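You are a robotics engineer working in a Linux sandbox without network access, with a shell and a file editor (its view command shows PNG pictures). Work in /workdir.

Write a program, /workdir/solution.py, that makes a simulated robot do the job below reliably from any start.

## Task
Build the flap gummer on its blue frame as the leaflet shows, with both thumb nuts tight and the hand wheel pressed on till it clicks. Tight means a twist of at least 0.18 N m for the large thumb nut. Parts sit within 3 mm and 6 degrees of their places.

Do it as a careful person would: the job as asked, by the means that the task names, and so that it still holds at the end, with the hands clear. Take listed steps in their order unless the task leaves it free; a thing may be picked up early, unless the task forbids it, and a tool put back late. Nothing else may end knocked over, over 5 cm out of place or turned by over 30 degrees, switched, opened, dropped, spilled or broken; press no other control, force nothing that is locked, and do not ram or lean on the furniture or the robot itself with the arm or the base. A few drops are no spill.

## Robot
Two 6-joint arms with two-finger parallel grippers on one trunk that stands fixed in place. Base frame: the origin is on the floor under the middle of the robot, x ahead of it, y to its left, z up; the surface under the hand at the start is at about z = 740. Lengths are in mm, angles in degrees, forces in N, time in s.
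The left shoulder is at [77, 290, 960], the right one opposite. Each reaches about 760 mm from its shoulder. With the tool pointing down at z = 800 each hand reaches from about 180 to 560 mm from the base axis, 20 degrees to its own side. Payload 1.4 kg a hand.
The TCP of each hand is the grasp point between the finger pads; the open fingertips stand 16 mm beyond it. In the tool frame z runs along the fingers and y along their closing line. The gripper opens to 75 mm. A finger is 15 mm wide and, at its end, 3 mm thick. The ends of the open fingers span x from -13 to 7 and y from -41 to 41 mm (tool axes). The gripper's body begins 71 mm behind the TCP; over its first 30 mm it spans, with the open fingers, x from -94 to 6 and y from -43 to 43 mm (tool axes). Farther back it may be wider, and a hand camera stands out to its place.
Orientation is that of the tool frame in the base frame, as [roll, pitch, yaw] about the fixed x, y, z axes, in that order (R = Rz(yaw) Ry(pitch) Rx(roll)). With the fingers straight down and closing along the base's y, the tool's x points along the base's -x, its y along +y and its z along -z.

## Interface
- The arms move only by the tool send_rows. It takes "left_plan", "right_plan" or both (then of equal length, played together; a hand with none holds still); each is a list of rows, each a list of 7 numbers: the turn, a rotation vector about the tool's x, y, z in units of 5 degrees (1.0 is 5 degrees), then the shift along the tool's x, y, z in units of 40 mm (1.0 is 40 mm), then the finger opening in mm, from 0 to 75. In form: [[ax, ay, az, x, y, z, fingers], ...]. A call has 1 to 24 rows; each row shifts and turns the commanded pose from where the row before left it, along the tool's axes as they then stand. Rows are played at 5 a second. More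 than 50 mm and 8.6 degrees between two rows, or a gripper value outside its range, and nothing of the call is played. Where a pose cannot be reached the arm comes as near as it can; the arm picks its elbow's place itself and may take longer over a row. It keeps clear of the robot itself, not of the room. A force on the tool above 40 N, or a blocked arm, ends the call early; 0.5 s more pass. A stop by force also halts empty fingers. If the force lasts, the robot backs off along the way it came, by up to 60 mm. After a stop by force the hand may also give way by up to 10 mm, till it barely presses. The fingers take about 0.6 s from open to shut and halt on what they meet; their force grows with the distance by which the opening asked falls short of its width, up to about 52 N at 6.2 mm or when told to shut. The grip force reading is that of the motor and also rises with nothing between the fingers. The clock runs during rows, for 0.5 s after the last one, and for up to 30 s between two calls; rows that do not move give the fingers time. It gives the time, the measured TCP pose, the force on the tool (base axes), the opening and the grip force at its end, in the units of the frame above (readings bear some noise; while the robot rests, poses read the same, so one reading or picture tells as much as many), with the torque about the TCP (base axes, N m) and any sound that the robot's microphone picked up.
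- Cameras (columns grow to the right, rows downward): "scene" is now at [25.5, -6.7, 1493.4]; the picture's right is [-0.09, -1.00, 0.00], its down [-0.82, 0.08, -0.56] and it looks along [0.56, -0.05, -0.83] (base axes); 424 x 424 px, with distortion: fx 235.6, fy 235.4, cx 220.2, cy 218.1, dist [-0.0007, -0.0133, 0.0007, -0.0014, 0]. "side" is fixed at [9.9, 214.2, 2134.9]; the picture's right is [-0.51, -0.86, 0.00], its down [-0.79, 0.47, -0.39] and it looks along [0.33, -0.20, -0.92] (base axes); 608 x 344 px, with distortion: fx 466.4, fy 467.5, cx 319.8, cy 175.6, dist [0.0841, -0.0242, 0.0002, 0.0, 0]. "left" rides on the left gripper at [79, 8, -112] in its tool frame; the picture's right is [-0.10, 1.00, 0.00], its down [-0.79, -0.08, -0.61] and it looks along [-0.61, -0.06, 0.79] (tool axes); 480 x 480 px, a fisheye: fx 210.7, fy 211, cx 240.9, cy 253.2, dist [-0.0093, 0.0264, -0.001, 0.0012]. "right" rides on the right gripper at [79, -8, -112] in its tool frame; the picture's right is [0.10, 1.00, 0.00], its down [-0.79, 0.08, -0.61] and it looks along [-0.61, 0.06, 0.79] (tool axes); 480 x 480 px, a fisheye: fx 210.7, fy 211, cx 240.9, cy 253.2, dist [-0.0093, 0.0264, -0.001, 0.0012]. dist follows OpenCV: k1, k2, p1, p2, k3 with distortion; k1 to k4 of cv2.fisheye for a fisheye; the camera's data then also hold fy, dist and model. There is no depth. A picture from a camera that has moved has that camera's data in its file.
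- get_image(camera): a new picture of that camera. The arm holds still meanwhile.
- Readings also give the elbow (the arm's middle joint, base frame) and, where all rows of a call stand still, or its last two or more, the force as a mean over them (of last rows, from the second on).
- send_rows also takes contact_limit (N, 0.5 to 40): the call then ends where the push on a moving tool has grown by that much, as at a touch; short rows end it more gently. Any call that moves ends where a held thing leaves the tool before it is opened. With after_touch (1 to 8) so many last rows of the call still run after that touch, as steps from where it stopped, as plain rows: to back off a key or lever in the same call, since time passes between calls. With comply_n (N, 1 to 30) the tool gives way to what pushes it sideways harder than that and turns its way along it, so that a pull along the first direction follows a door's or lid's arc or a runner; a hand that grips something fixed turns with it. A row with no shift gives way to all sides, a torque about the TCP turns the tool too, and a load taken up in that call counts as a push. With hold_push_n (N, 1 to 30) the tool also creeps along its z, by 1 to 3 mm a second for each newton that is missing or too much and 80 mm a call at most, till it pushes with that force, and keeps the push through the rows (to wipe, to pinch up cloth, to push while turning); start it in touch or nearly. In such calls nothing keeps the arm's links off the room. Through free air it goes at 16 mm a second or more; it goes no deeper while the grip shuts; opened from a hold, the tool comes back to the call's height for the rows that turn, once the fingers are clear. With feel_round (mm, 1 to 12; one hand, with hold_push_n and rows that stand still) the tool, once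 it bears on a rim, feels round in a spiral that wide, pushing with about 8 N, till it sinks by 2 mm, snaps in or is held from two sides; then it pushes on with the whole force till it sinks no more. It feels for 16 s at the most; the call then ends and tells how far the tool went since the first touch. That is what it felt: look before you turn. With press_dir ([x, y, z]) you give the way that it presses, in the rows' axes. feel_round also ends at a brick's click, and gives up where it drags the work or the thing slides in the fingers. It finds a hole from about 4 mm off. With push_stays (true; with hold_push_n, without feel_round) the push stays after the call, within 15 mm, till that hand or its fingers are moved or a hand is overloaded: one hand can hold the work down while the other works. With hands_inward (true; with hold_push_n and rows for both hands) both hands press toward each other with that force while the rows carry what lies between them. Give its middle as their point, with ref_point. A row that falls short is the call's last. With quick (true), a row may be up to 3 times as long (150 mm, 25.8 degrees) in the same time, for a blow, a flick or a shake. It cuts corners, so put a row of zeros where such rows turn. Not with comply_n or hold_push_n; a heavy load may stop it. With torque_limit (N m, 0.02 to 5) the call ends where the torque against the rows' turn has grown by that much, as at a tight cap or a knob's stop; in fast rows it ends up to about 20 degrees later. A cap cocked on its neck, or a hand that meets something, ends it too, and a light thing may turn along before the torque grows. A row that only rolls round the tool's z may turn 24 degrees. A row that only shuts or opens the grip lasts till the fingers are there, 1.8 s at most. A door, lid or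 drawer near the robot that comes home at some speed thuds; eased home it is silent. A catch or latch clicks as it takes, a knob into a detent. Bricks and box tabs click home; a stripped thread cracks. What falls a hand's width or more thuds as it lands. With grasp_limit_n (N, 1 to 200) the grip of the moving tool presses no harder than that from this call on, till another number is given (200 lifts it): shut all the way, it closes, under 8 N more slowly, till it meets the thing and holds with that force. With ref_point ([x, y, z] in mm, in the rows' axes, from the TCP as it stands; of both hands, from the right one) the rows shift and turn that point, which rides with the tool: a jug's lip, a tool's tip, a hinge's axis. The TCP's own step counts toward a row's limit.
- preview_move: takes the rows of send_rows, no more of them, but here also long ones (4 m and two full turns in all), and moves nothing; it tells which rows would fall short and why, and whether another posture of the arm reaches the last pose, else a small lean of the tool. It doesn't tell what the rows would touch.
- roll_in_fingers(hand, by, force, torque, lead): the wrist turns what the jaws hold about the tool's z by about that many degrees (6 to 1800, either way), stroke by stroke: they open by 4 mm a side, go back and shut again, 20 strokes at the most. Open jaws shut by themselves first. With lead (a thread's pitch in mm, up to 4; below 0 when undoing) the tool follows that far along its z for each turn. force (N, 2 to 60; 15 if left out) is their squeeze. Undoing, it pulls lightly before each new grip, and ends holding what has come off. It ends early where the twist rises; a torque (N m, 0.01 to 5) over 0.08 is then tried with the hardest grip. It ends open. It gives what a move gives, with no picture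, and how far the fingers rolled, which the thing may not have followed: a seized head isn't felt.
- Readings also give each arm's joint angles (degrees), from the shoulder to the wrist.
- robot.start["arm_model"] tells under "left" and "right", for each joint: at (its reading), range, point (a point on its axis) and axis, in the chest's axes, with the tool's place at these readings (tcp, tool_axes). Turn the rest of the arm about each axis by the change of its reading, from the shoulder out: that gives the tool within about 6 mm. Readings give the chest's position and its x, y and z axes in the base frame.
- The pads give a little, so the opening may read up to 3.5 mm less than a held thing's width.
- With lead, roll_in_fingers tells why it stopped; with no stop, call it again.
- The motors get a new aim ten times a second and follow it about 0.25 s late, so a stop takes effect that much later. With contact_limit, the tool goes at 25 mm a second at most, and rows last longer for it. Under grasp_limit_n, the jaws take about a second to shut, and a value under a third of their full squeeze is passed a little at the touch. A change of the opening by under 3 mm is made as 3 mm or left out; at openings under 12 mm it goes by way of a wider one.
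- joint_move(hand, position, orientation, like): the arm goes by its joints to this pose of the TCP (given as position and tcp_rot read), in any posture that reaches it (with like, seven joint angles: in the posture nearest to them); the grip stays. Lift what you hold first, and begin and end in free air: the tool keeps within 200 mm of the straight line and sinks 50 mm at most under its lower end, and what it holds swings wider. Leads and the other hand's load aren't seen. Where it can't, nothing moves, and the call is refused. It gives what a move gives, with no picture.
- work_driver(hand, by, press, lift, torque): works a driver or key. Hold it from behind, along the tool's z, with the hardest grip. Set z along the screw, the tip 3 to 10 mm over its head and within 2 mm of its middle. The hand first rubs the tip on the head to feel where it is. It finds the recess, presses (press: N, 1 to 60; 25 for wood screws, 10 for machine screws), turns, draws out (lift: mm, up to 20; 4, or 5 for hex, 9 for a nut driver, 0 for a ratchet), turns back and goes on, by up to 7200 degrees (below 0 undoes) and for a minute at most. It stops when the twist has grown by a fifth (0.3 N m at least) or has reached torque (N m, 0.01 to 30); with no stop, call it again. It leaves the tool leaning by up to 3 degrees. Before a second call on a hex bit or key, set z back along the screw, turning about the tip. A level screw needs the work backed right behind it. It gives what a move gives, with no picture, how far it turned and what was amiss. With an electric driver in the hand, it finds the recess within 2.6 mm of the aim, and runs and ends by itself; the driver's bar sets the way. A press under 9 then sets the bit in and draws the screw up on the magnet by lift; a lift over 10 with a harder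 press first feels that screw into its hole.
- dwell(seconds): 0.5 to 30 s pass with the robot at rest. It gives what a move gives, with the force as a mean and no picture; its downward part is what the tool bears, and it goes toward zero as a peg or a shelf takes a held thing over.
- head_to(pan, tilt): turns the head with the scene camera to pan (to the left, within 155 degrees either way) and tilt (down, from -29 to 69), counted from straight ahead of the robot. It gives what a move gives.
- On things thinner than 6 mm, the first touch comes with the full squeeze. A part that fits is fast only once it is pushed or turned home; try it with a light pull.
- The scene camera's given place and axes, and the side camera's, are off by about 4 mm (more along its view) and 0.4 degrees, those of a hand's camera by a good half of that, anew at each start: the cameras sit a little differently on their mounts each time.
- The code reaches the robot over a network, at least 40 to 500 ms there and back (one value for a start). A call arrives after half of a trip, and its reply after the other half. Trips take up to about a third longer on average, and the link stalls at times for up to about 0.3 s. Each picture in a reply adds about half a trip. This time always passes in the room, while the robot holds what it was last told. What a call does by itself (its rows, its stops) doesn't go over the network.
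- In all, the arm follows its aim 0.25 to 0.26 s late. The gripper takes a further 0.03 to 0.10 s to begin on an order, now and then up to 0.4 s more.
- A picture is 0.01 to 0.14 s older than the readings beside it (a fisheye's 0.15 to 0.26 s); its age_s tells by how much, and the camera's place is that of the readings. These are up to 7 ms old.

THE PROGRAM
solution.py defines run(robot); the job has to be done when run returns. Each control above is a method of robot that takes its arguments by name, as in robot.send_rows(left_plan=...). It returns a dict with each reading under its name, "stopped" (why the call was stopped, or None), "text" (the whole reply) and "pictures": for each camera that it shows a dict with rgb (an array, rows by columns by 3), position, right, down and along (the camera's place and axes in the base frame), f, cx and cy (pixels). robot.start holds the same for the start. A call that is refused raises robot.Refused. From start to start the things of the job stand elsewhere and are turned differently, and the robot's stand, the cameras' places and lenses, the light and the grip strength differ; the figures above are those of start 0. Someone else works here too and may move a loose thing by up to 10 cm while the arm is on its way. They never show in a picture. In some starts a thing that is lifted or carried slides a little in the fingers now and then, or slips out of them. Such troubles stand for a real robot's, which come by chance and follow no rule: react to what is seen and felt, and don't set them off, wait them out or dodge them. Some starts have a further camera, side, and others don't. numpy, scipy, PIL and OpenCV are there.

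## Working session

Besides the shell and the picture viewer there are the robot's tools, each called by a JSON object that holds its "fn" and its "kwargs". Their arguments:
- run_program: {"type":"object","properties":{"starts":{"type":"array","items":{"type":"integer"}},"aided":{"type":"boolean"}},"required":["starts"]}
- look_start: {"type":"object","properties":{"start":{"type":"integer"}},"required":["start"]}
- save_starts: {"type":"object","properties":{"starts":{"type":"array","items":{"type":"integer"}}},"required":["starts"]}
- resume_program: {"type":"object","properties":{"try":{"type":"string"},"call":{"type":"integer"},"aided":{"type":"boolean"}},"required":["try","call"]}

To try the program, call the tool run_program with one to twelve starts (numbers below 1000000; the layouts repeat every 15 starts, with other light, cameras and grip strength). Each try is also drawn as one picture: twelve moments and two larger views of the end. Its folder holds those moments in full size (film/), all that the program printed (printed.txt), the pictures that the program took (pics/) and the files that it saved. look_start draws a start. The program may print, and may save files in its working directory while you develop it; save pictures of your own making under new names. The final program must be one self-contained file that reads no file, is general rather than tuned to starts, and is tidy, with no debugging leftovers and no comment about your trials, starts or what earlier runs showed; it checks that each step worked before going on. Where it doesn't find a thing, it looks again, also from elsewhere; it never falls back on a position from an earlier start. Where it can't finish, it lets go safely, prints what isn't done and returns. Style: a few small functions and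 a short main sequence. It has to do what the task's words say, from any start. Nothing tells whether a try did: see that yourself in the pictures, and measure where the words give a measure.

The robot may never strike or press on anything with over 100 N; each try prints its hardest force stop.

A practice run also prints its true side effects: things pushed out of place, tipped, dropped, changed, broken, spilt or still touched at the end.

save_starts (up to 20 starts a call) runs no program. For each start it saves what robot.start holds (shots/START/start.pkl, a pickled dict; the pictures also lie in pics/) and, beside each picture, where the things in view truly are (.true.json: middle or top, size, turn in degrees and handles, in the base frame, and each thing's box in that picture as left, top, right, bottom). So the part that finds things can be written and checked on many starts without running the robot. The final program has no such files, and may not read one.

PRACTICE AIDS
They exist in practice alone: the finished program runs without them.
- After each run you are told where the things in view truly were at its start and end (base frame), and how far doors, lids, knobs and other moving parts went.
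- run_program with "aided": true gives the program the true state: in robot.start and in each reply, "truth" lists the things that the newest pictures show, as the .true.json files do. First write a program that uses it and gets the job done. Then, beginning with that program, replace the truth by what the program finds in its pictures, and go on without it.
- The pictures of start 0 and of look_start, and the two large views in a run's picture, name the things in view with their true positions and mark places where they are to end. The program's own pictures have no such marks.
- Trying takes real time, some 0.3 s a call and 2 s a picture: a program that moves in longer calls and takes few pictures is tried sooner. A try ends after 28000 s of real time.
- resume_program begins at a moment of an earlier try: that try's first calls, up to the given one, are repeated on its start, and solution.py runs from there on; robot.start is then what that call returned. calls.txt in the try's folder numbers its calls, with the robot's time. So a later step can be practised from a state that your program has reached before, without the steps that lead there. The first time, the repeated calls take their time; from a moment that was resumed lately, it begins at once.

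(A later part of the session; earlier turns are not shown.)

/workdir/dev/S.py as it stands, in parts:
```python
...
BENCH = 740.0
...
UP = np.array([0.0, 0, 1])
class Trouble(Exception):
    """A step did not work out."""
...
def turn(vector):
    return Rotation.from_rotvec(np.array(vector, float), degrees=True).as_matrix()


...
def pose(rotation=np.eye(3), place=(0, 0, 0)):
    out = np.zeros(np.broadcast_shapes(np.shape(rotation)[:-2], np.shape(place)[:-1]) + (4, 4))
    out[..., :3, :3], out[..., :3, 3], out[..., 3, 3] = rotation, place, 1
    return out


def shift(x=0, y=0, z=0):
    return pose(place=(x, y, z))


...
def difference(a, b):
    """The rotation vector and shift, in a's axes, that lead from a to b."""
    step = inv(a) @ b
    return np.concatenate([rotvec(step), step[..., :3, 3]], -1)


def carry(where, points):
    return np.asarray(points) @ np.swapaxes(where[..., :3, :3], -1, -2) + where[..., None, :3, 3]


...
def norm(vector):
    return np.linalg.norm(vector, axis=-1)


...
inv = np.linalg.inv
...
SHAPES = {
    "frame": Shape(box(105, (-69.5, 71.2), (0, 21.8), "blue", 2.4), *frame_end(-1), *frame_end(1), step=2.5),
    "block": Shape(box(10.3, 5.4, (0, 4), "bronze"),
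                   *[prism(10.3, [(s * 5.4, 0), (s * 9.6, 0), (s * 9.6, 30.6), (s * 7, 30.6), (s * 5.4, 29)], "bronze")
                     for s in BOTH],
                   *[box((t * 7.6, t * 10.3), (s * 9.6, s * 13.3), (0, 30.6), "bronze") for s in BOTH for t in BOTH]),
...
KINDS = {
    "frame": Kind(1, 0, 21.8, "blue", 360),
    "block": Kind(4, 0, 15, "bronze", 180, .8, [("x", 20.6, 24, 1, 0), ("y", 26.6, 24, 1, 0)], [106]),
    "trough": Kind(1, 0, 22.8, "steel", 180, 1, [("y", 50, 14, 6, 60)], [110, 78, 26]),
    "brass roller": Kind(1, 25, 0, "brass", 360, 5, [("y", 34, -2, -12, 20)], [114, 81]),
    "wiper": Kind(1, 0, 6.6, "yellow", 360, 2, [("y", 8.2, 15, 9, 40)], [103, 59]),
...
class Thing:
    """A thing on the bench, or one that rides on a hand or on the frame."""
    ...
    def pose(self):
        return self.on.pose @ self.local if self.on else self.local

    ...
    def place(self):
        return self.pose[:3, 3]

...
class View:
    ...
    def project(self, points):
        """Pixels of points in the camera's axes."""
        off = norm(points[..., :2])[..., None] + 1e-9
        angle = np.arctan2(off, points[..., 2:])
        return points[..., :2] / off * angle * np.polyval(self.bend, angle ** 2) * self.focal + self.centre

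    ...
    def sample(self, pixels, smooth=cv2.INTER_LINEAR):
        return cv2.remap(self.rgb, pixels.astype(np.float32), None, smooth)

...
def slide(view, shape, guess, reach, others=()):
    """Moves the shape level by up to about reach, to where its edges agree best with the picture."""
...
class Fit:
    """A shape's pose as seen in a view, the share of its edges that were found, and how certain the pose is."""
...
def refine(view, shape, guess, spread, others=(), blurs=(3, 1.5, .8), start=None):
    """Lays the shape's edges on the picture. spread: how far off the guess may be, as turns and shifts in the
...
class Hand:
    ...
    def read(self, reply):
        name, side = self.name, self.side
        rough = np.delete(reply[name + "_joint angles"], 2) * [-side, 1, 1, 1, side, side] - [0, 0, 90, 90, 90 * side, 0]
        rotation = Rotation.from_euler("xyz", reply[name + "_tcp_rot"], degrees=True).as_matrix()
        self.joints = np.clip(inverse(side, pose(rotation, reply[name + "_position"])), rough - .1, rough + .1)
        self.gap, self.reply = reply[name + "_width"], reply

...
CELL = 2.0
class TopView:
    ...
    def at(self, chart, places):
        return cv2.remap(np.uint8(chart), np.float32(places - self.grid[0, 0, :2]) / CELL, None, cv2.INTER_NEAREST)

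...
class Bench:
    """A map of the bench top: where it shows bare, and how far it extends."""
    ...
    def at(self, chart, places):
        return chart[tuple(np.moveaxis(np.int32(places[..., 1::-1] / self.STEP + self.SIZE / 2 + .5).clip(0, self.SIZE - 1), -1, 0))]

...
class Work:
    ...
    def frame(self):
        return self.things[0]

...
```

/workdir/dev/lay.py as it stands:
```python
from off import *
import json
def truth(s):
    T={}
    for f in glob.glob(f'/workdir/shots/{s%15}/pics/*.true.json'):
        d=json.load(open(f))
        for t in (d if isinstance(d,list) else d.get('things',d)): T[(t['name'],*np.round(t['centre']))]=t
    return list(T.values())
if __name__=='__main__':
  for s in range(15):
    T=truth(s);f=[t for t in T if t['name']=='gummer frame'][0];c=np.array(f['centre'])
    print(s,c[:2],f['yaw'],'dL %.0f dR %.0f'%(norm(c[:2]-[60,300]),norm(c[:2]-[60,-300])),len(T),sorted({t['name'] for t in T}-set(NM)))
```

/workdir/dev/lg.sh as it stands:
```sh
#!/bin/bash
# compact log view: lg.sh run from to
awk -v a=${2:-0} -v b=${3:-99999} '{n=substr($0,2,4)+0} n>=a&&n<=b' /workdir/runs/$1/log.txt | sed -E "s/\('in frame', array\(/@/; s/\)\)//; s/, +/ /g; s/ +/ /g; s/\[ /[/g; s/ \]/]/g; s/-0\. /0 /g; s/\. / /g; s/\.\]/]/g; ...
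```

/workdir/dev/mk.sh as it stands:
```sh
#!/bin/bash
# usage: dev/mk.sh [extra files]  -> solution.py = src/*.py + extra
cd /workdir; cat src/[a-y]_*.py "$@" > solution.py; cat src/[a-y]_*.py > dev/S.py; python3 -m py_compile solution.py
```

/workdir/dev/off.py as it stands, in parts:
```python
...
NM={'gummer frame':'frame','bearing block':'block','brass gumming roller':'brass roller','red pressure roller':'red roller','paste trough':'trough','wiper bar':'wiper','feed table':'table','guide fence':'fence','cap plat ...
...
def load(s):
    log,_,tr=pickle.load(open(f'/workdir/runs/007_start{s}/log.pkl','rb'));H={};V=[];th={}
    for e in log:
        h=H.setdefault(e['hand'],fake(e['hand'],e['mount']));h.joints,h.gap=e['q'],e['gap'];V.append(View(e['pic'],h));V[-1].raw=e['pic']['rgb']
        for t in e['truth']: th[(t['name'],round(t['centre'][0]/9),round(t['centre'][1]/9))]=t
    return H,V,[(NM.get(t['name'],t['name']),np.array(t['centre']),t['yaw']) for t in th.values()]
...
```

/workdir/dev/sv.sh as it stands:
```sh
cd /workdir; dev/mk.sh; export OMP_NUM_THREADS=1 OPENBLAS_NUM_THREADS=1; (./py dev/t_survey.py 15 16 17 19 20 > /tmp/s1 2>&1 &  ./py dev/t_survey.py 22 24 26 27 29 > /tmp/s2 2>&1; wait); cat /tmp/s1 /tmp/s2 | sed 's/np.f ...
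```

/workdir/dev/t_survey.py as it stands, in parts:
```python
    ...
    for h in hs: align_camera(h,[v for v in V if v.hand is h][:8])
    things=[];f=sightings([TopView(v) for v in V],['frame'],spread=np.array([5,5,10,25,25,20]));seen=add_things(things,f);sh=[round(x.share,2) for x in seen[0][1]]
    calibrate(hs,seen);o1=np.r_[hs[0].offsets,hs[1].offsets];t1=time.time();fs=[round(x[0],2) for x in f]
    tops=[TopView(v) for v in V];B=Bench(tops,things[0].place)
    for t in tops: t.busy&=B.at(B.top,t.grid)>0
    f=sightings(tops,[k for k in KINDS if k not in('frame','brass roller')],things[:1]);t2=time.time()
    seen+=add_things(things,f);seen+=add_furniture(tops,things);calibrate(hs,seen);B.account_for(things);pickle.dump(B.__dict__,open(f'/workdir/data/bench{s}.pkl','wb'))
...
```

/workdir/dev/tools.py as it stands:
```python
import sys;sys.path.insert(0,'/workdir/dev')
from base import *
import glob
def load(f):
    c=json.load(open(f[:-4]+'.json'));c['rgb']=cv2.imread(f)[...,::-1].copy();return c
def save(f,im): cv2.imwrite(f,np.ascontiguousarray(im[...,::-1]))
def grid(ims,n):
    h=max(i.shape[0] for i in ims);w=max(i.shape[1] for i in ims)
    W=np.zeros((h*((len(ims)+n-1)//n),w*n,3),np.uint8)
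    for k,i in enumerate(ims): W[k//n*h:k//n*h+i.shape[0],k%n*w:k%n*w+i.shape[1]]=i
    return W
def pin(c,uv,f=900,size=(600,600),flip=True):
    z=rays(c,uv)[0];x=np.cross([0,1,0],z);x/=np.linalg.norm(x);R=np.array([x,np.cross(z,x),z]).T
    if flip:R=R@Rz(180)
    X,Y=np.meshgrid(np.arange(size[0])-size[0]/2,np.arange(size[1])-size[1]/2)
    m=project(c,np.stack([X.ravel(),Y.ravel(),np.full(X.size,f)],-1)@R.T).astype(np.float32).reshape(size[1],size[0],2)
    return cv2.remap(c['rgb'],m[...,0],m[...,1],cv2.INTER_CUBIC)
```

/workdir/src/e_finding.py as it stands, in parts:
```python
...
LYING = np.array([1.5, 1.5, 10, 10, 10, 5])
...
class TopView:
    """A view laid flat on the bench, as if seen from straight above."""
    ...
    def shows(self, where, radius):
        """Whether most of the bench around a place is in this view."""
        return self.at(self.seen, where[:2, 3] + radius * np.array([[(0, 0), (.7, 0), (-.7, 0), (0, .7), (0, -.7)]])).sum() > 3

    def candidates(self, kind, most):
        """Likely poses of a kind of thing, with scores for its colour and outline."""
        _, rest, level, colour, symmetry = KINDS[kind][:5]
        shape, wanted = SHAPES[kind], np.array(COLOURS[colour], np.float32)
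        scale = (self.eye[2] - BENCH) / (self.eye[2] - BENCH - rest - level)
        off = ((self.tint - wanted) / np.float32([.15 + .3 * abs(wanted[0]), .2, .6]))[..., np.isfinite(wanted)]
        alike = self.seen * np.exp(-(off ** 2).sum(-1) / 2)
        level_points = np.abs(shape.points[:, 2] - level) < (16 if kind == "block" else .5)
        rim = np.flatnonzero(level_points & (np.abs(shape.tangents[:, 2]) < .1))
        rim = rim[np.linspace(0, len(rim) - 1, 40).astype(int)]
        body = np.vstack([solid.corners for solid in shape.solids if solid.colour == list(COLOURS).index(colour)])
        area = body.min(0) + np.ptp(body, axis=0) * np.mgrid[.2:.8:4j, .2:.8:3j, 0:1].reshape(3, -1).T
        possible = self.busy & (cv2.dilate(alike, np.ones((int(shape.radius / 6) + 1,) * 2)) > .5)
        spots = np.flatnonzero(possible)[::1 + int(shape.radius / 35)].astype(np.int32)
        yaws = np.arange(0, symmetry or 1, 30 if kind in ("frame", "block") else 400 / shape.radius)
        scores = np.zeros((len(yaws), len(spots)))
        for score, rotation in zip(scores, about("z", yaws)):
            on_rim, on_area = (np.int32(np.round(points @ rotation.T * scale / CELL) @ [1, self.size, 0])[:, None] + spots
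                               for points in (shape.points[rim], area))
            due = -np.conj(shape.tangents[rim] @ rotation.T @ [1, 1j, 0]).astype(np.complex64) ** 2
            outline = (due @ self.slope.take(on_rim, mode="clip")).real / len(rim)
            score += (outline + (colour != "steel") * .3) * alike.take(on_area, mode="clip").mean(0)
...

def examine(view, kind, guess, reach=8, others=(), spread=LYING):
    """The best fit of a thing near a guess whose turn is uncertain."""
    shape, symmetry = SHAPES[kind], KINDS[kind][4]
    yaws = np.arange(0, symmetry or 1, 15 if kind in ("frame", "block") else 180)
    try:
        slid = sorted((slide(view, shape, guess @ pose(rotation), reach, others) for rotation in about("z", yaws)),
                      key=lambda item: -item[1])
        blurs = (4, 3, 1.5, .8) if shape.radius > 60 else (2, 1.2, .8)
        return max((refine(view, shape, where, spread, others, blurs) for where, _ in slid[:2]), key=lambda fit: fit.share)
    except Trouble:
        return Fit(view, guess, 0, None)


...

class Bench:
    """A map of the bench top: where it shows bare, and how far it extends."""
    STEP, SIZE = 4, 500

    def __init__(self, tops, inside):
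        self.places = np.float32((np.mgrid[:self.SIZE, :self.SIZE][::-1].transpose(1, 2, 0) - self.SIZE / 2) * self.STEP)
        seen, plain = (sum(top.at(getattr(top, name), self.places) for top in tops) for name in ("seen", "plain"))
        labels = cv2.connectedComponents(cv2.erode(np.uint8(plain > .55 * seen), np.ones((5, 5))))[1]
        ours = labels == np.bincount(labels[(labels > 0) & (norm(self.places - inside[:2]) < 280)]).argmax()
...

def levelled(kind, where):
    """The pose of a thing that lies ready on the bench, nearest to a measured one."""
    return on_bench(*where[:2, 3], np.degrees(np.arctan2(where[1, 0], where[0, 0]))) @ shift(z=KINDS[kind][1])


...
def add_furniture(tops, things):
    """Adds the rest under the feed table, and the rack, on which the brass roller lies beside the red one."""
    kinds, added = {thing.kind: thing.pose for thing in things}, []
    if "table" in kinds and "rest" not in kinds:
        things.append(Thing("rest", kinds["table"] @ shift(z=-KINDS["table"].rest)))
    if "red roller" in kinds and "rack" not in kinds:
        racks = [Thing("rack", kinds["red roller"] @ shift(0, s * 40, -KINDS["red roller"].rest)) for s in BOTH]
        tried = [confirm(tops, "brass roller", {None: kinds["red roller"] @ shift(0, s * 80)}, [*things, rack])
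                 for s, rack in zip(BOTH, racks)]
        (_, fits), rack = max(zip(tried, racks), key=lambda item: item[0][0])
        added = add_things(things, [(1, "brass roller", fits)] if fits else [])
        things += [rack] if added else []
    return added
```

```bash
cd /workdir; python3 - <<'E'
p='src/e_finding.py';s=open(p).read()
a=s.index('def examine(');b=s.index('class Bench:')
s=s[:a]+'''def examine(view, kind, guess, reach=8, others=(), spread=LYING, yaws=None):
    """The best fit of a thing near a guess whose turn is uncertain."""
    shape = SHAPES[kind]
    yaws = yaws or range(0, KINDS[kind].period or 1, 15 if kind in ("frame", "block") else 180)
    try:
        slid = sorted((slide(view, shape, pose(turn(yaw * UP) @ guess[:3, :3], guess[:3, 3]), reach, others) for yaw in yaws),
                      key=lambda item: -item[1])
        blurs = (4, 3, 1.5, .8) if shape.radius > 60 else (2, 1.2, .8)
        return max((refine(view, shape, where, spread, others, blurs) for where, _ in slid[:2]), key=lambda fit: fit.share)
    except Trouble:
        return Fit(view, guess, 0, None)


def agreeing(kind, fits, within):
    """The mean share of those fits that agree with each other, and the good ones among them."""
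    if not fits:
        return 0, []
    period, poses, shares = KINDS[kind].period or 1, np.array([fit.pose for fit in fits]), np.array([fit.share for fit in fits])
    off = np.array([difference(where, poses) for where in poses])
    agree = (norm(off[..., 3:5]) < within) & (np.abs((off[..., 2] + period / 2) % period - period / 2) < 12)
    shares = shares * agree[(agree @ shares ** 4).argmax()]
    return shares.sum() / (len(fits) + .5), [fits[i] for i in np.argsort(-shares) if shares[i] > .7 * shares.max()]


def frame_fits(views, others=()):
    """Fits of the frame in all the views that show it, even if the cameras' places are still rough."""
    tops, rough = [TopView(view) for view in views], np.array([5, 5, 10, 25, 25, 20])
    fits = [examine(top.view, "frame", guess, 40, others, rough) for top in tops for guess, _ in top.candidates("frame", 2)]
    best = max(fits, key=lambda fit: fit.share, default=None)
    if best is None or best.share < .3:
        raise Trouble("the frame is not to be seen")
    guess = levelled("frame", best.pose)
    fits += [examine(top.view, "frame", guess, 50, others, rough, (-7, 0, 7)) for top in tops if top.shows(guess, 60)]
    return agreeing("frame", list({fit.view: fit for fit in sorted(fits, key=lambda fit: fit.share)}.values()), 60)[1]


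def confirm(tops, kind, guess, others=()):
    """Fits a thing in the nearest views that show its place."""
    radius = SHAPES[kind].radius
    tops = sorted((top for top in tops if top.shows(guess, radius)), key=lambda top: norm(top.eye - guess[:3, 3]))
    return agreeing(kind, [examine(top.view, kind, guess, 9 + radius / 6, others) for top in tops[:4]], 20)


def sightings(tops, kinds, others=()):
    """Things of these kinds in the top views, each as its support, its kind and its fits; the likeliest come first."""
    found = []
    for kind in kinds:
        count, groups = KINDS[kind].count, []
        rest = sorted((item for top in tops for item in top.candidates(kind, count + 1)), key=lambda item: -item[1])
        while rest:
            same = norm(np.array([(guess - rest[0][0])[:2, 3] for guess, _ in rest])) < 15 + SHAPES[kind].radius * .4
            group, rest = (list(itertools.compress(rest, which)) for which in (same, ~same))
            groups.append((sum(score for _, score in group[:3]), group[0][0]))
        for score, guess in sorted(groups, key=lambda item: -item[0])[:count + 3]:
            share, fits = confirm(tops, kind, guess, others)
            found += [(share * score ** .5, kind, fits)] if fits else []
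    return sorted(found, key=lambda item: -item[0])


'''+s[b:]
s=s.replace('{None: kinds["red roller"] @ shift(0, s * 80)}','kinds["red roller"] @ shift(0, s * 80)')
open(p,'w').write(s)
p='dev/t_survey.py';s=open(p).read()
s=s.replace("f=sightings([TopView(v) for v in V],['frame'],spread=np.array([5,5,10,25,25,20]));","f=[(1,'frame',frame_fits(V))];")
open(p,'w').write(s)
E
time bash dev/sv.sh
```

```text
brass [0.57 0.54 0.53 0.52] start 15 [1] [0.6  0.59 0.58 0.58 0.57 0.57 0.56 0.56 0.56 0.55 0.54] [12. 10.  2.] d 0.7
   n 21 err max [4. 2.] block 2 0.35/0.00; block 1 0.20/0.00
brass [0.6  0.56 0.55] start 16 [1] [0.59 0.57 0.57 0.56 0.55 0.54 0.5  0.49 0.48 0.47 0.46] [11.  9.  1.] d 0.5
   n 17 err max [3. 2.] 
brass [0.39] start 17 [1] [0.58 0.58 0.56 0.55 0.53 0.48] [9. 9. 1.] d 1.2
   BAD cap [ 672. -346.  744.] ((88.04), 'fence') [(0.19)]
   BAD wiper [499.  12. 751.] ((33.56), 'brass roller') [(0.07)]
   n 18 err max [8. 6.] cap 3 0.19/0.00; wiper 1 0.08/0.00
brass [0.55 0.54 0.49] start 19 [1] [0.6  0.59 0.59 0.58 0.57 0.57 0.57 0.55 0.53 0.52] [11. 11.  2.] d 0.5
   BAD trough [747.   6. 751.] ((134.13), 'trough') [(0.20)]
   n 21 err max [8. 4.] nut 3 0.58/0.49; trough 2 0.21/0.00
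brass [0.57 0.53 0.5 ] start 20 [1] [0.59 0.59 0.59 0.58 0.58 0.57 0.57 0.57 0.56 0.55 0.54] [12. 11.  1.] d 0.5
   n 21 err max [7. 5.] 
brass [0.58 0.56 0.52 0.5 ] start 22 [1] [0.6  0.59 0.58 0.57 0.55] [11. 11.  2.] d 2.1
   BAD fence [ 693. -367.  748.] ((35.52), 'fence') [(0.87)]
   BAD cap [ 640. -537.  744.] ((37.30), 'cap') [(0.75)]
   n 21 err max [18.  9.] 
brass [0.31] start 24 [1] [0.58 0.53 0.53 0.52] [10.  8.  1.] d 1.1
   BAD block [645.  43. 755.] ((54.83), 'fence') [(0.06)]
   n 15 err max [3. 3.] block 1 0.06/0.00
brass [0.55 0.54 0.54] start 26 [1] [0.63 0.63 0.61 0.61 0.6  0.57 0.57 0.57 0.56 0.56 0.55] [12. 10.  2.] d 0.8
   BAD cap [754. 567. 744.] ((382.08), 'red roller') [(0.31)]
   n 21 err max [5. 2.] cap 2 0.32/0.14
brass [0.52 0.49] start 27 [1] [0.62 0.61 0.6  0.6  0.59 0.57 0.57 0.56 0.56 0.56 0.55] [11. 10.  1.] d 0.4
   n 21 err max [3. 3.] 
brass [0.48 0.42 0.41 0.35] start 29 [1] [0.55 0.54 0.53 0.52 0.51 0.51 0.51 0.5  0.48 0.46] [11.  9.  1.] d 0.4
   n 17 err max [ 8. 23.] 
real	1m53.730s
user	3m42.076s
sys	0m1.409s
```

```bash
cd /workdir; cat > dev/t_mosaic.py <<'E'
from off import *
import sys
def setup(s):
    H,V,th=load(s);V=V[:22];things,cal=pickle.load(open(f'/workdir/data/world{s}.pkl','rb'))
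    for h,(o,m) in zip(H.values(),cal): h.offsets,h.mount=o,m
    return H,V,[Thing(k,p) for k,p in things]
def mosaic(V,T,B):
    G=np.stack(np.meshgrid(np.arange(900,100,-3.),np.arange(900,-900,-3.),[BENCH],indexing='ij'),-1)[:,:,0];acc=np.zeros(G.shape);W=np.zeros(G.shape[:2]);P=W*0;N=W*0
    for v in V:
        t=TopView(v);px=v.project(carry(inv(v.pose),G));at=np.float32((G-t.grid[0,0])[...,:2]/CELL);seen=cv2.remap(np.uint8(t.seen),at,None,0)
        w=seen/norm(G-t.eye)**8*1e20;acc+=v.sample(px)*w[...,None];W+=w;P+=cv2.remap(np.uint8(t.plain),at,None,0);N+=seen
    im=np.uint8(np.clip(acc/(W[...,None]+1e-9)*.45,0,1)**.8*255);pl=np.uint8(np.dstack([P/(N+1e-9)*255]*2+[np.where(N>0,P/(N+1e-9)*255,120)]))
    for t in T:
        c=carry(t.pose,t.shape.corners)[:,:2];cv2.polylines(im,[np.int32(cv2.convexHull(np.float32((900-c[:,::-1])/3)))],True,(255,0,255),1)
    pl=np.ascontiguousarray(pl)
    for ch,col in((B.top,(0,200,0)),(B.bare,(255,0,0))): cv2.drawContours(pl,cv2.findContours(np.ascontiguousarray(B.at(ch,G)),cv2.RETR_LIST,cv2.CHAIN_APPROX_NONE)[0],-1,col,1)
    return [im,pl]
if __name__=='__main__':
  out=[]
  for s in map(int,sys.argv[1:]):
    H,V,T=setup(s);B=Bench.__new__(Bench);B.__dict__=pickle.load(open(f'/workdir/data/bench{s}.pkl','rb'));out+=mosaic(V,T,B)
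  from PIL import Image
  Image.fromarray(np.vstack([np.hstack(out[i:i+2]) for i in range(0,len(out),2)])).save('/workdir/v/a.png')
E
./py dev/t_mosaic.py 16 17 24 29
```

```text
(no output)
```

View /workdir/v/a.png

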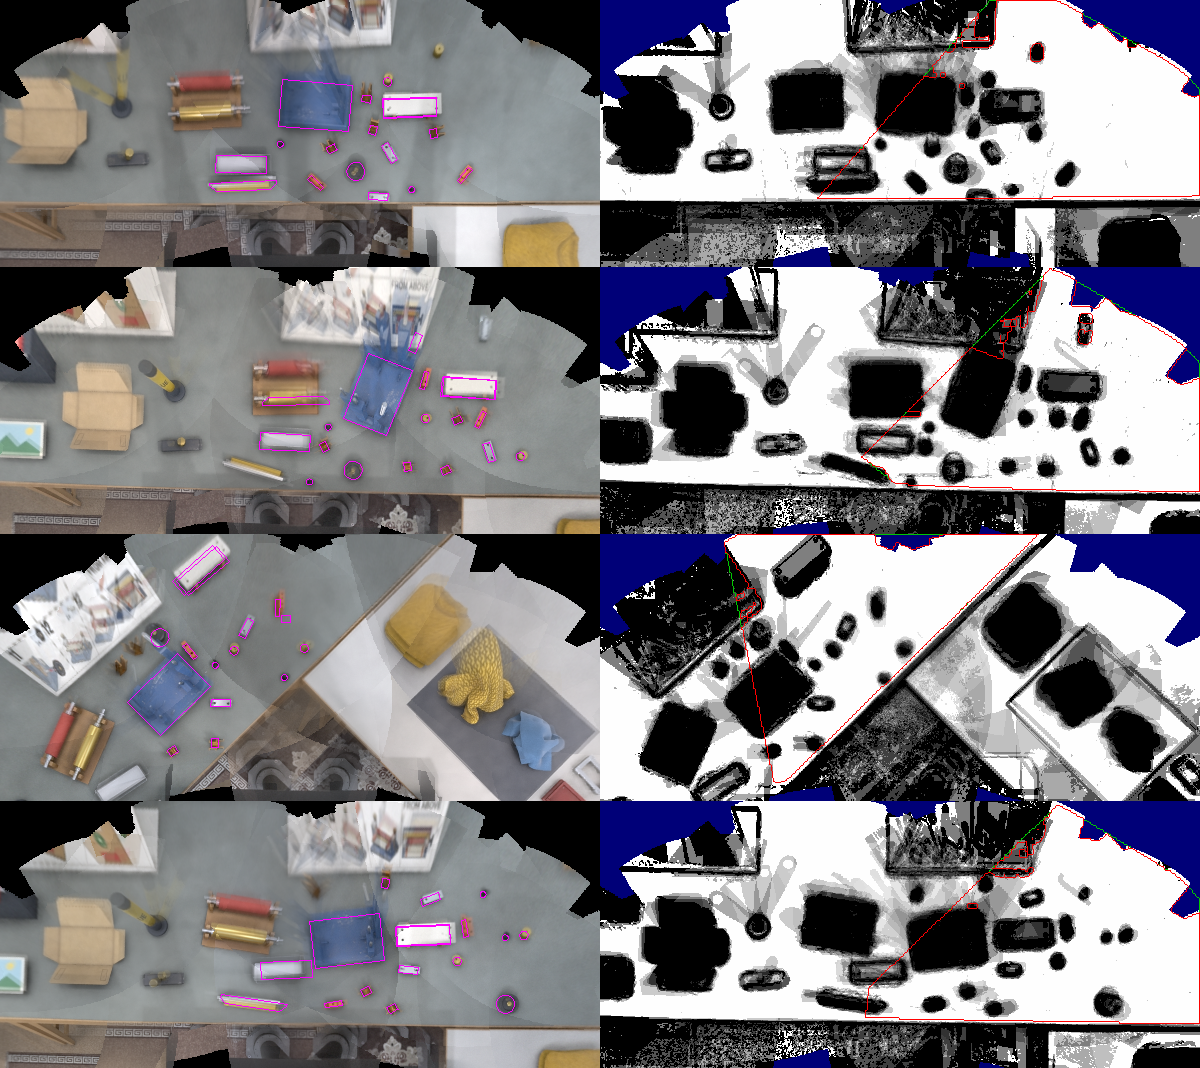

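```bash
cd /workdir; python3 - <<'E'
p='src/e_finding.py';s=open(p).read()
a=s.index('class Bench:');b=s.index('def levelled(')
s=s[:a]+'''class Bench:
    """A map of the bench top around the frame: where it shows bare, and how far it extends."""
    STEP, SIZE = 4, 500

    def __init__(self, tops, frame):
        places = np.float32((np.mgrid[:self.SIZE, :self.SIZE][::-1].transpose(1, 2, 0) - self.SIZE / 2) * self.STEP)
        seen, plain = (sum(top.at(getattr(top, name), places) for top in tops) for name in ("seen", "plain"))
        labels = cv2.connectedComponents(cv2.erode(np.uint8(plain > .55 * seen), np.ones((4, 4))) | self.covered([frame.corners], 50))[1]
        self.top = self.covered([places[labels == self.at(labels, frame.place)]])
        self.bare = self.top & np.uint8(plain > .3 * seen)

    def cells(self, places):
        return np.int32(places[..., :2] / self.STEP + self.SIZE / 2 + .5).clip(0, self.SIZE - 1)

    def at(self, chart, places):
        return chart[tuple(np.moveaxis(self.cells(places), -1, 0)[::-1])]

    def covered(self, corners, margin=0):
        """The cells under each of these sets of points."""
        chart = np.zeros((self.SIZE, self.SIZE), np.uint8)
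        for points in corners:
            cv2.fillConvexPoly(chart, cv2.convexHull(self.cells(points)), 1)
        return cv2.dilate(chart, cv2.getStructuringElement(cv2.MORPH_ELLIPSE, (margin // self.STEP * 2 + 1,) * 2))

    def bears(self, thing):
        """Whether a thing lies on the bench, with some bare top around it."""
        return self.bare[self.covered([thing.corners], 40) > self.covered([thing.corners], 15)].mean() > .3

    def account_for(self, things):
        """Known things and their shadows do not count as strange."""
        near = self.covered([thing.corners for thing in things], 20)
        self.bare = cv2.morphologyEx(self.bare | near & self.top, cv2.MORPH_CLOSE, np.ones((3, 3)))

    def room(self, corners):
        """For each cell, how far it is from the bench's edge, from strange things and from these sets of points."""
        return cv2.distanceTransform(self.bare & ~self.covered(corners), cv2.DIST_L2, 5) * self.STEP


'''+s[b:]
s=s.replace('def sightings(tops, kinds, others=()):','def sightings(tops, bench, kinds, others=()):')
s=s.replace('''for top in tops for item in top.candidates(kind, count + 1)), key=lambda item: -item[1])''','''for top in tops for item in top.candidates(kind, count + 1, bench)), key=lambda item: -item[1])''')
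s=s.replace('''        for score, guess in sorted(groups, key=lambda item: -item[0])[:count + 3]:''','''        groups = [(score, guess) for score, guess in groups if bench.bears(Thing(kind, guess))]
        for score, guess in sorted(groups, key=lambda item: -item[0])[:count + 3]:''')
s=s.replace('def candidates(self, kind, most):','def candidates(self, kind, most, bench=None):')
s=s.replace('''        spots = np.flatnonzero(possible)[''','''        spots = np.flatnonzero(possible & (bench.at(bench.top, self.grid) if bench else 1))[''')
open(p,'w').write(s)
p='dev/t_survey.py';s=open(p).read()
s=s.replace("Bench(tops,things[0].place)","Bench(tops,things[0])").replace("    for t in tops: t.busy&=B.at(B.top,t.grid)>0\n","").replace("sightings(tops,[k","sightings(tops,B,[k")
open(p,'w').write(s)
E
time bash dev/sv.sh
```

```text
brass [0.56 0.53 0.53 0.52] start 15 [1] [0.6  0.59 0.58 0.58 0.57 0.57 0.56 0.56 0.56 0.55 0.54] [12. 11.  1.] d 0.7
   n 21 err max [4. 2.] block 2 0.35/0.00; red roller 2 0.30/0.00; block 1 0.20/0.00
brass [0.22] start 16 [1] [0.59 0.57 0.57 0.56 0.55 0.54 0.5  0.49 0.48 0.47 0.46] [11. 12.  2.] d 0.7
   BAD red roller [620. 238. 765.] ((43.90), 'red roller') [(0.07)]
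   YAW brass roller -49
   n 21 err max [16. 20.] red roller 1 0.07/0.00
brass [0.21] start 17 [1] [0.58 0.58 0.56 0.55 0.53 0.48] [10. 14.  2.] d 1.1
   BAD cap [735. -36. 744.] ((175.13), 'red roller') [(0.33)]
   BAD red roller [702. 456. 765.] ((417.97), 'red roller') [(0.04)]
   BAD brass roller [783. 510. 765.] ((495.98), 'red roller') []
   n 21 err max [8. 6.] cap 3 0.33/0.00; red roller 1 0.04/0.00
brass [0.55 0.54 0.49] start 19 [1] [0.6  0.59 0.59 0.58 0.57 0.57 0.57 0.55 0.53 0.52] [12. 13.  2.] d 0.5
   BAD trough [745.   6. 751.] ((135.04), 'trough') [(0.20)]
   n 21 err max [8. 4.] nut 3 0.58/0.49; trough 2 0.21/0.00
brass [0.49 0.44] start 20 [1] [0.59 0.59 0.59 0.58 0.58 0.57 0.57 0.57 0.56 0.55 0.54] [12. 12.  1.] d 0.5
   n 21 err max [ 6. 24.] red roller 2 0.07/0.00
brass [0.58 0.56 0.52 0.5 ] start 22 [1] [0.6  0.59 0.58 0.57 0.55] [11. 12.  2.] d 2.0
   BAD fence [ 693. -366.  748.] ((35.49), 'fence') [(0.87)]
   BAD cap [ 640. -537.  744.] ((37.27), 'cap') [(0.75)]
   n 21 err max [18.  9.] 
brass [0.41 0.39] start 24 [1] [0.58 0.53 0.53 0.52] [10. 10.  2.] d 1.1
   BAD red roller [332. 686. 765.] ((49.85), 'red roller') [(0.06)]
   BAD wiper [303. 393. 751.] ((48.50), 'block') [(0.02)]
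   n 21 err max [5. 5.] red roller 3 0.07/0.00; wiper 1 0.02/0.00
brass [0.55 0.54 0.54] start 26 [1] [0.63 0.63 0.61 0.61 0.6  0.57 0.57 0.57 0.56 0.56 0.55] [12. 14.  2.] d 0.8
   BAD cap [754. 567. 744.] ((382.08), 'red roller') [(0.31)]
   n 21 err max [5. 2.] cap 2 0.32/0.14
brass [0.52] start 27 [1] [0.62 0.61 0.6  0.6  0.59 0.57 0.57 0.56 0.56 0.56 0.55] [13. 12.  1.] d 0.4
   n 21 err max [ 9. 22.] red roller 1 0.17/0.00
brass [0.55 0.48 0.43] start 29 [1] [0.55 0.54 0.53 0.52 0.51 0.51 0.51 0.5  0.48 0.46] [12. 13.  2.] d 0.6
   n 21 err max [14. 19.] red roller 2 0.30/0.05
real	2m11.420s
user	4m16.735s
sys	0m1.425s
```

```bash
cd /workdir; grep -l "left the tool" runs/*/log.txt; for r in $(grep -l "left the tool" runs/*/log.txt); do echo == $r; grep -B5 -A1 "left the tool" $r | cut -c1-200; done; grep -c . runs/*/log.txt; ls runs/016_start24 runs/016_start24/film
```

```text
runs/014_start19/log.txt
== runs/014_start19/log.txt
[   2    3.1] plan block 10.1 right w20.6 tilt20 c0.4 [ 361.8 -135.8]->[508.4 -49.2] q[ 28.  25.  36. -83.   8.  21.] q[ 30.  51. -22. -52.  -3.  -9.]
[   6   11.8]    fit block 0.78 moved [ 0.1 -0.4  0.8  0.4 -0.9 -0.4]  
[   7   14.7]    settle 0 calls, left [ 0.1 -0.  -0.1 -0.1 -0.9 -0. ] sag [-0.1 -0.2 -0.1 -0.2  0.   0. ] slack [0.3 1.6 0.9 1.3 1.1 0.8]
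[   8   16.1]    grip 0 -> 20.4 56.4 z 771.4 F [0.9, 1.2, 0.5]
[   9   18.3] pick 
[  10   21.1]    ! send_rows stopped in row 6 (right hand): the held thing left the tool; the commanded pose is now the measured one
[  11   21.9] mount TROUBLE the right arm was stopped: stopped in row 6 (right hand): the held thing left the tool; the commanded pose is now the measured one
runs/011_start24/log.txt:115
runs/012_start24/log.txt:0
runs/013_start24/log.txt:36
runs/014_start19/log.txt:11
runs/014_start24/log.txt:31
runs/014_start29/log.txt:34
runs/015_start29/log.txt:0
runs/016_start24/log.txt:146
runs/016_start29/log.txt:106
runs/016_start24:
calls.txt
dump.pkl
film
film.png
log.txt
pics
printed.txt
solution.py

runs/016_start24/film:
00_0s.png
01_22s.png
02_41s.png
03_60s.png
04_82s.png
05_100s.png
06_134s.png
07_157s.png
08_185s.png
09_217s.png
10_260s.png
11_303s.png
```

```bash
cd /workdir; dev/lg.sh 016_start24 | cut -c1-150 | tail -90
```

```text
68 pick 
72 fit trough 0.52 moved [-0.5 -1.1 0.1 -2 -0.2 4.7] @[-0.7 -1.3 -0.1 -2.7 15.2 141.1] TRUE [-2.8 15] foot 142 tilt 2
72 fit frame 0.46 moved [0 0.3 0 -1.6 -0.2 -2] 
74 lower off [0.2 0 0.3 -0.4 -0.7 0.3]
75 fit trough 0.51 moved [0.2 0.7 -0.1 -0.4 -0.1 -0.5] @[0 0.7 -0.4 0 14.5 116.3] TRUE [0 13.6] foot 117 tilt 1
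75 fit frame 0.52 moved [0 0.1 0.1 -0.4 0.5 -0.2] 
79 settle 4 calls left [-0.2 -0.7 0 -0.5 0.1 0] sag [0 -0.3 -0.1 -0.1 0.3 0.1] slack [0.6 1.4 0.8 0.9 1.3 0.8]
80 fit trough 0.51 moved [0.2 0.1 -0.2 0 -0.1 -0.3] @[0.7 0.3 -0.1 1.4 17.2 116] TRUE [2.1 15.7] foot 116 tilt 1
80 fit frame 0.49 moved [0 0.2 0.1 -1 0.8 0.4] 
82 settle 2 calls left [-0.4 -0.4 0 0 -0.1 0] sag [0 -0.3 -0.1 -0.1 0.2 0.1] slack [0.5 1.4 0.8 0.9 1.4 0.8]
83 dip 15.4 went 13.7 F [-0.5 0.5 -1.6]
83 enter 
84 lower off [0.3 0.2 0 0.7 -2.5 2.4]
85 fit trough 0.48 moved [-0.4 -0.9 0.3 0.5 0.1 0.8] @[-0.8 -0.6 0.2 0.1 12.9 83.3] TRUE [-0.7 12.9] foot 83 tilt 1
85 fit frame 0.47 moved [0 -0.1 -0.1 0.6 -0.5 0.6] 
91 settle 6 calls left [0.3 -0.4 -0.1 0 0 0] sag [0 -0.3 -0.3 0.1 0.1 -0] slack [0.6 1.3 0.6 1.1 1.3 1]
92 fit trough 0.49 moved [-0.2 0 0 0 0 0] @[0 -0.4 0.1 0.9 17 82.9] TRUE [-0.7 17.1] foot 83 tilt 1
92 fit frame 0.52 moved [0 -0.1 -0.1 0.9 -0.5 0.1] 
94 settle 2 calls left [0.8 -0.5 -0.2 -0.2 0 0] sag [0 -0.3 -0.3 0.1 0.1 -0] slack [0.6 1.3 0.6 1.1 1.4 1]
95 dip 14.7 went 12.7 F [-2.3 -0.1 -0.7]
95 enter 
97 lower off [0.1 0.1 -0.1 0 -1 0.2]
98 fit trough 0.61 moved [-0.2 -0.1 0 -0.7 -0.1 0.2] @[-0.4 0 0.1 -0.7 14.3 32.9] TRUE [-0.7 14.3] foot 34 tilt 1
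98 fit frame 0.42 moved [-0.1 -0.1 0 0.2 0.1 0.5] 
100 settle 2 calls left [0 -0.1 -0.2 -0.5 -0.1 0] sag [0 -0.3 -0.3 0.2 0 -0] slack [0.6 1.4 0.6 1 1.3 1]
101 fit trough 0.59 moved [-0.2 -0.1 0 -0.1 0 -0.1] @[0.6 -0.6 0.1 1.9 18.6 32.5] TRUE [2.1 18.5] foot 32 tilt 2
101 fit frame 0.45 moved [0 0.1 0 -0.1 -0.1 0.1] 
101 settle 0 calls left [0.3 -0.1 -0.1 -0.6 -0.2 0] sag [0 -0.3 -0.3 0.2 0 -0] slack [0.6 1.4 0.6 1 1.3 1]
102 dip 16.5 went 7.8 F [-2.9 -1.1 2.9]
103 lower off [0.6 0.3 -0.2 2.2 -1.2 5.4]
104 fit trough 0.63 moved [0.1 0 0 0 0 0.1] @[-0.5 0.3 0.2 -1.5 14.1 27.4] TRUE [-1.4 13.6] foot 28 tilt 1
104 fit frame 0.43 moved [0 0 0 0.3 0.2 0.3] 
107 settle 3 calls left [0.5 0 -0.4 -0.3 0.1 0] sag [0 -0.5 -0.3 0.2 0.1 -0] slack [0.6 1.7 0.6 1.1 1.2 0.9]
108 fit trough 0.59 moved [0 0 0 0 0 -0] @[-0.2 -0.4 0.4 0.4 15.9 26.8] TRUE [1.4 16.4] foot 28 tilt 1
108 fit frame 0.45 moved [0 -0.1 -0.1 -0.3 0 0.3] 
108 settle 0 calls left [0.4 0 -0.4 -0.7 0.2 0] sag [0 -0.5 -0.3 0.2 0.1 -0] slack [0.6 1.7 0.6 1.1 1.2 0.9]
109 dip 10.5 went 2.3 F [-1.8 0.1 2.1]
110 lower off [0.1 0 -0.2 0.9 0.2 1.5]
111 fit trough 0.60 moved [-0.1 0.1 0 0.3 0 0] @[-0.2 0 0.1 -0.4 15.5 31.4] TRUE [-0.7 15.7] foot 33 tilt 1
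111 fit frame 0.41 moved [0 0 0 0.3 0 -0.3] 
116 settle 5 calls left [0.7 -0.1 -0.4 -0.1 0 0] sag [0 -0.6 -0.3 0.3 0.1 -0] slack [0.6 1.8 0.6 1.3 1.3 1]
117 fit trough 0.58 moved [0 0 0 -0.3 0 -0] @[0.2 -0.9 0.4 2.1 18 31.8] TRUE [2.8 17.8] foot 31 tilt 2
117 fit frame 0.46 moved [-0.1 0 0.1 -0.6 0.3 0.1] 
120 settle 3 calls left [0.7 0 -0.1 -0.2 0.3 0] sag [0 -0.6 -0.3 0.3 0.2 0] slack [0.6 1.8 0.6 1.3 1.4 0.9]
121 dip 15.8 went 9.7 F [-3.0 -0.6 0.2]
121 enter 
122 lower off [0.7 0 -0.1 -0.5 -0.7 -4.3]
123 grip 56.8 -> 56.6 0.1 z 784.4 F [-1.0 0.5 -1.1]
124 mount 
125 fit frame 0.57 moved [0.3 0 0.1 -1 0.1 -2] 
125 fit trough 0.54 moved [-0.9 0.3 0.1 0.3 -0.9 1.6] @[-0.9 0.3 0.1 0.3 14.5 23.4] TRUE [0 15] foot 24 tilt 0
125 seated True
125 CHECKPOINT 3
125 plan brass roller 11.0 left w34 tilt10 c0.1 [258.4 626.9]->[429.6 397.3] q[59 38 13 -53 -10 -83] q[11 26 28 -72 1 -59]
128 fit brass roller 0.42 moved [0 0 -0.6 3.9 -2.6 0.8] 
131 settle 2 calls left [0.3 1 -0.5 -0.5 -0.4 -1.3] sag [-0.1 -0.4 -0.2 0.2 0.1 0.1] slack [0.4 2 0.8 1.3 1.2 0.7]
132 grip 0 -> 33.3 54.6 z 773.6 F [0.9 1.6 0.2]
133 pick 
136 fit brass roller 0.60 moved [0 0.5 0 -2.9 0 3.3] @[-2.5 1.6 -0.1 -6 7.2 136.3] TRUE [1.4 5.1] foot 116 tilt 92
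136 fit frame 0.46 moved [0.3 0.2 -0.1 0.6 1.4 0.5] 
137 lower off [1.1 0.8 0 4 -5.8 3.1]
138 fit brass roller 0.59 moved [0 0 0 0 -0.1 0.1] @[-1.1 0.9 0 -3.4 10.6 115.8] TRUE [3.5 10] foot 97 tilt 91
138 fit frame 0.51 moved [-0.5 0 -0.1 0.7 -0.7 -0.1] 
144 settle 6 calls left [-0.4 0.2 0 -0.2 0 0] sag [-0.1 -1 -0.5 -0.8 0.4 0.1] slack [0.4 1.8 0.7 1.8 1.2 0.7]
145 fit brass roller 0.63 moved [0 0.1 -0.1 0 0.1 0.1] @[0.9 -0.1 0 0.6 16.4 117.8] TRUE [8.5 16.4] foot 101 tilt 90
145 fit frame 0.52 moved [0.6 0.1 0.1 -0.2 0.5 0.1] 
151 settle 6 calls left [0.2 -0.4 0.2 0.2 -0.1 0] sag [-0.1 -1 -0.5 -1.1 0.5 -0.2] slack [0.4 1.8 0.7 1.5 1.1 1]
152 dip 13.1 went 15.5 F [1.1 0.0 -4.7]
152 enter 
153 lower off [0.1 0 -0.1 0.8 -1.6 1.7]
154 fit brass roller 0.62 moved [0 0.6 0 0.2 0 0.6] @[-0.1 0.6 0.2 -0.3 14.2 86.4] TRUE [7.1 13.6] foot 68 tilt 90
154 fit frame 0.46 moved [-0.4 0 -0.1 0 -0.3 0.7] 
160 settle 6 calls left [-0.3 -0.3 0.4 0.2 0.5 0] sag [0 -1.1 -0.6 -1 0.7 -0.2] slack [0.5 1.7 0.6 1.4 1.3 1]
161 fit brass roller 0.59 moved [0 -0.6 0 -0.1 0 -0.6] @[0.7 -0.7 -0.6 1.2 16.7 85.7] TRUE [9.2 15.7] foot 70 tilt 90
161 fit frame 0.46 moved [0.1 -0.1 0 -0.1 0.3 0.2] 
164 settle 3 calls left [0 0 -0.1 0.3 -0.1 0] sag [0 -1.1 -0.6 -1 0.5 -0.2] slack [0.5 1.7 0.6 1.4 1.1 1]
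165 dip 14.3 went 11.9 F [-1.1 0.3 -3.4]
165 enter 
166 lower off [0.1 0.2 0 -1.7 1.5 -2.8]
167 grip 40.3 -> 40.2 0.1 z 801.9 F [-0.9 -0.2 -1.5]
168 mount 
169 fit frame 0.54 moved [-0.2 0.2 -0.1 -0.1 0 -2] 
169 fit brass roller 0.49 moved [0 -1.3 0 0.4 -0.1 -3.4] @[0 -1.3 -0.3 0.4 16.2 51.4] TRUE [7.1 16.4] foot 32 tilt 90
169 seated False
169 CHECKPOINT 4
169 plan wiper 18.3 left w8.2 tilt20 c0.4 [28.7 501.5]->[458.8 423.7] q[111 34 33 -49 -7 19] q[8 59 -29 -18 17 -53]
173 fit wiper 0.80 moved [-0.2 -0.5 -0.6 -4 -2.7 0.9] 
177 settle 3 calls left [0 -1 0.9 2.3 -0.3 0.3] sag [-0.1 -0.7 -0.4 -0.1 0.2 -0.1] slack [0.5 2.2 0.9 1.4 1.1 1.1]
178 grip 0 -> 23.4 53.5 z 766.3 F [0.3 -0.9 -0.2]
178 pick TROUBLE the fingers did not get the wiper
```

```bash
cd /workdir; python3 - <<'E'
p='src/e_finding.py';s=open(p).read()
s=s.replace('''        return self.bare[self.covered([thing.corners], 40) > self.covered([thing.corners], 15)].mean() > .3''','''        near = 100 if "roller" in thing.kind else 15
        return self.bare[self.covered([thing.corners], near + 25) > self.covered([thing.corners], near)].mean() > .3''')
open(p,'w').write(s)
E
dev/mk.sh; cat > dev/t_l.py <<'E'
from lay import *
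for s in range(15):
    T=truth(s);o=[]
    for t in T:
        c=np.array(t['centre'][:2]);d=min(norm(c-[60,300]),norm(c-[60,-300]))
        if d>600 or c[0]<200: o.append(f"{NM[t['name']]} {c[0]:.0f},{c[1]:.0f} y{t['yaw']:.0f} r{d:.0f}")
    f=[t for t in T if t['name']=='gummer frame'][0]
    print(s,'F',f['centre'][:2],f['yaw'],'|','; '.join(o))
E
./py dev/t_l.py; ./py dev/t_mosaic.py 15 19 26 22
```

```text
0 F [578.0, 40.0] -84.0 | block 706,-4 y-88 r711; red roller 702,328 y152 r643; table 669,-313 y-58 r609; cap 661,-180 y72 r613; buffer 697,-424 y19 r649
1 F [585.0, -46.0] 86.0 | 
2 F [538.0, -224.0] 160.0 | cap 732,-533 y85 r711
3 F [546.0, -4.0] 13.0 | 
4 F [538.0, -131.0] -70.0 | trough 758,140 y56 r716
5 F [567.0, -58.0] -176.0 | block 762,-229 y-118 r706; table 703,-363 y-61 r646
6 F [548.0, -88.0] -89.0 | block 670,-3 y170 r678
7 F [603.0, -186.0] -6.0 | block 671,-46 y20 r662; fence 705,-333 y93 r646; cap 659,-505 y-102 r633
8 F [459.0, -14.0] -86.0 | 
9 F [423.0, 399.0] -45.0 | trough 153,540 y-56 r257; wiper 37,510 y133 r211; table 792,302 y-48 r732; fence 688,77 y-90 r666
10 F [553.0, 26.0] 83.0 | cap 660,-302 y72 r600
11 F [544.0, -111.0] 2.0 | block 627,42 y-122 r623; block 701,-197 y-164 r649; cap 696,-532 y145 r677
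12 F [592.0, -6.0] 109.0 | frame 592,-6 y109 r608; fence 791,-199 y-110 r738
13 F [547.0, -9.0] 31.0 | 
14 F [494.0, -136.0] -82.0 | block 633,-40 y70 r629; block 664,-247 y-98 r606; buffer 640,-540 y-45 r628
```

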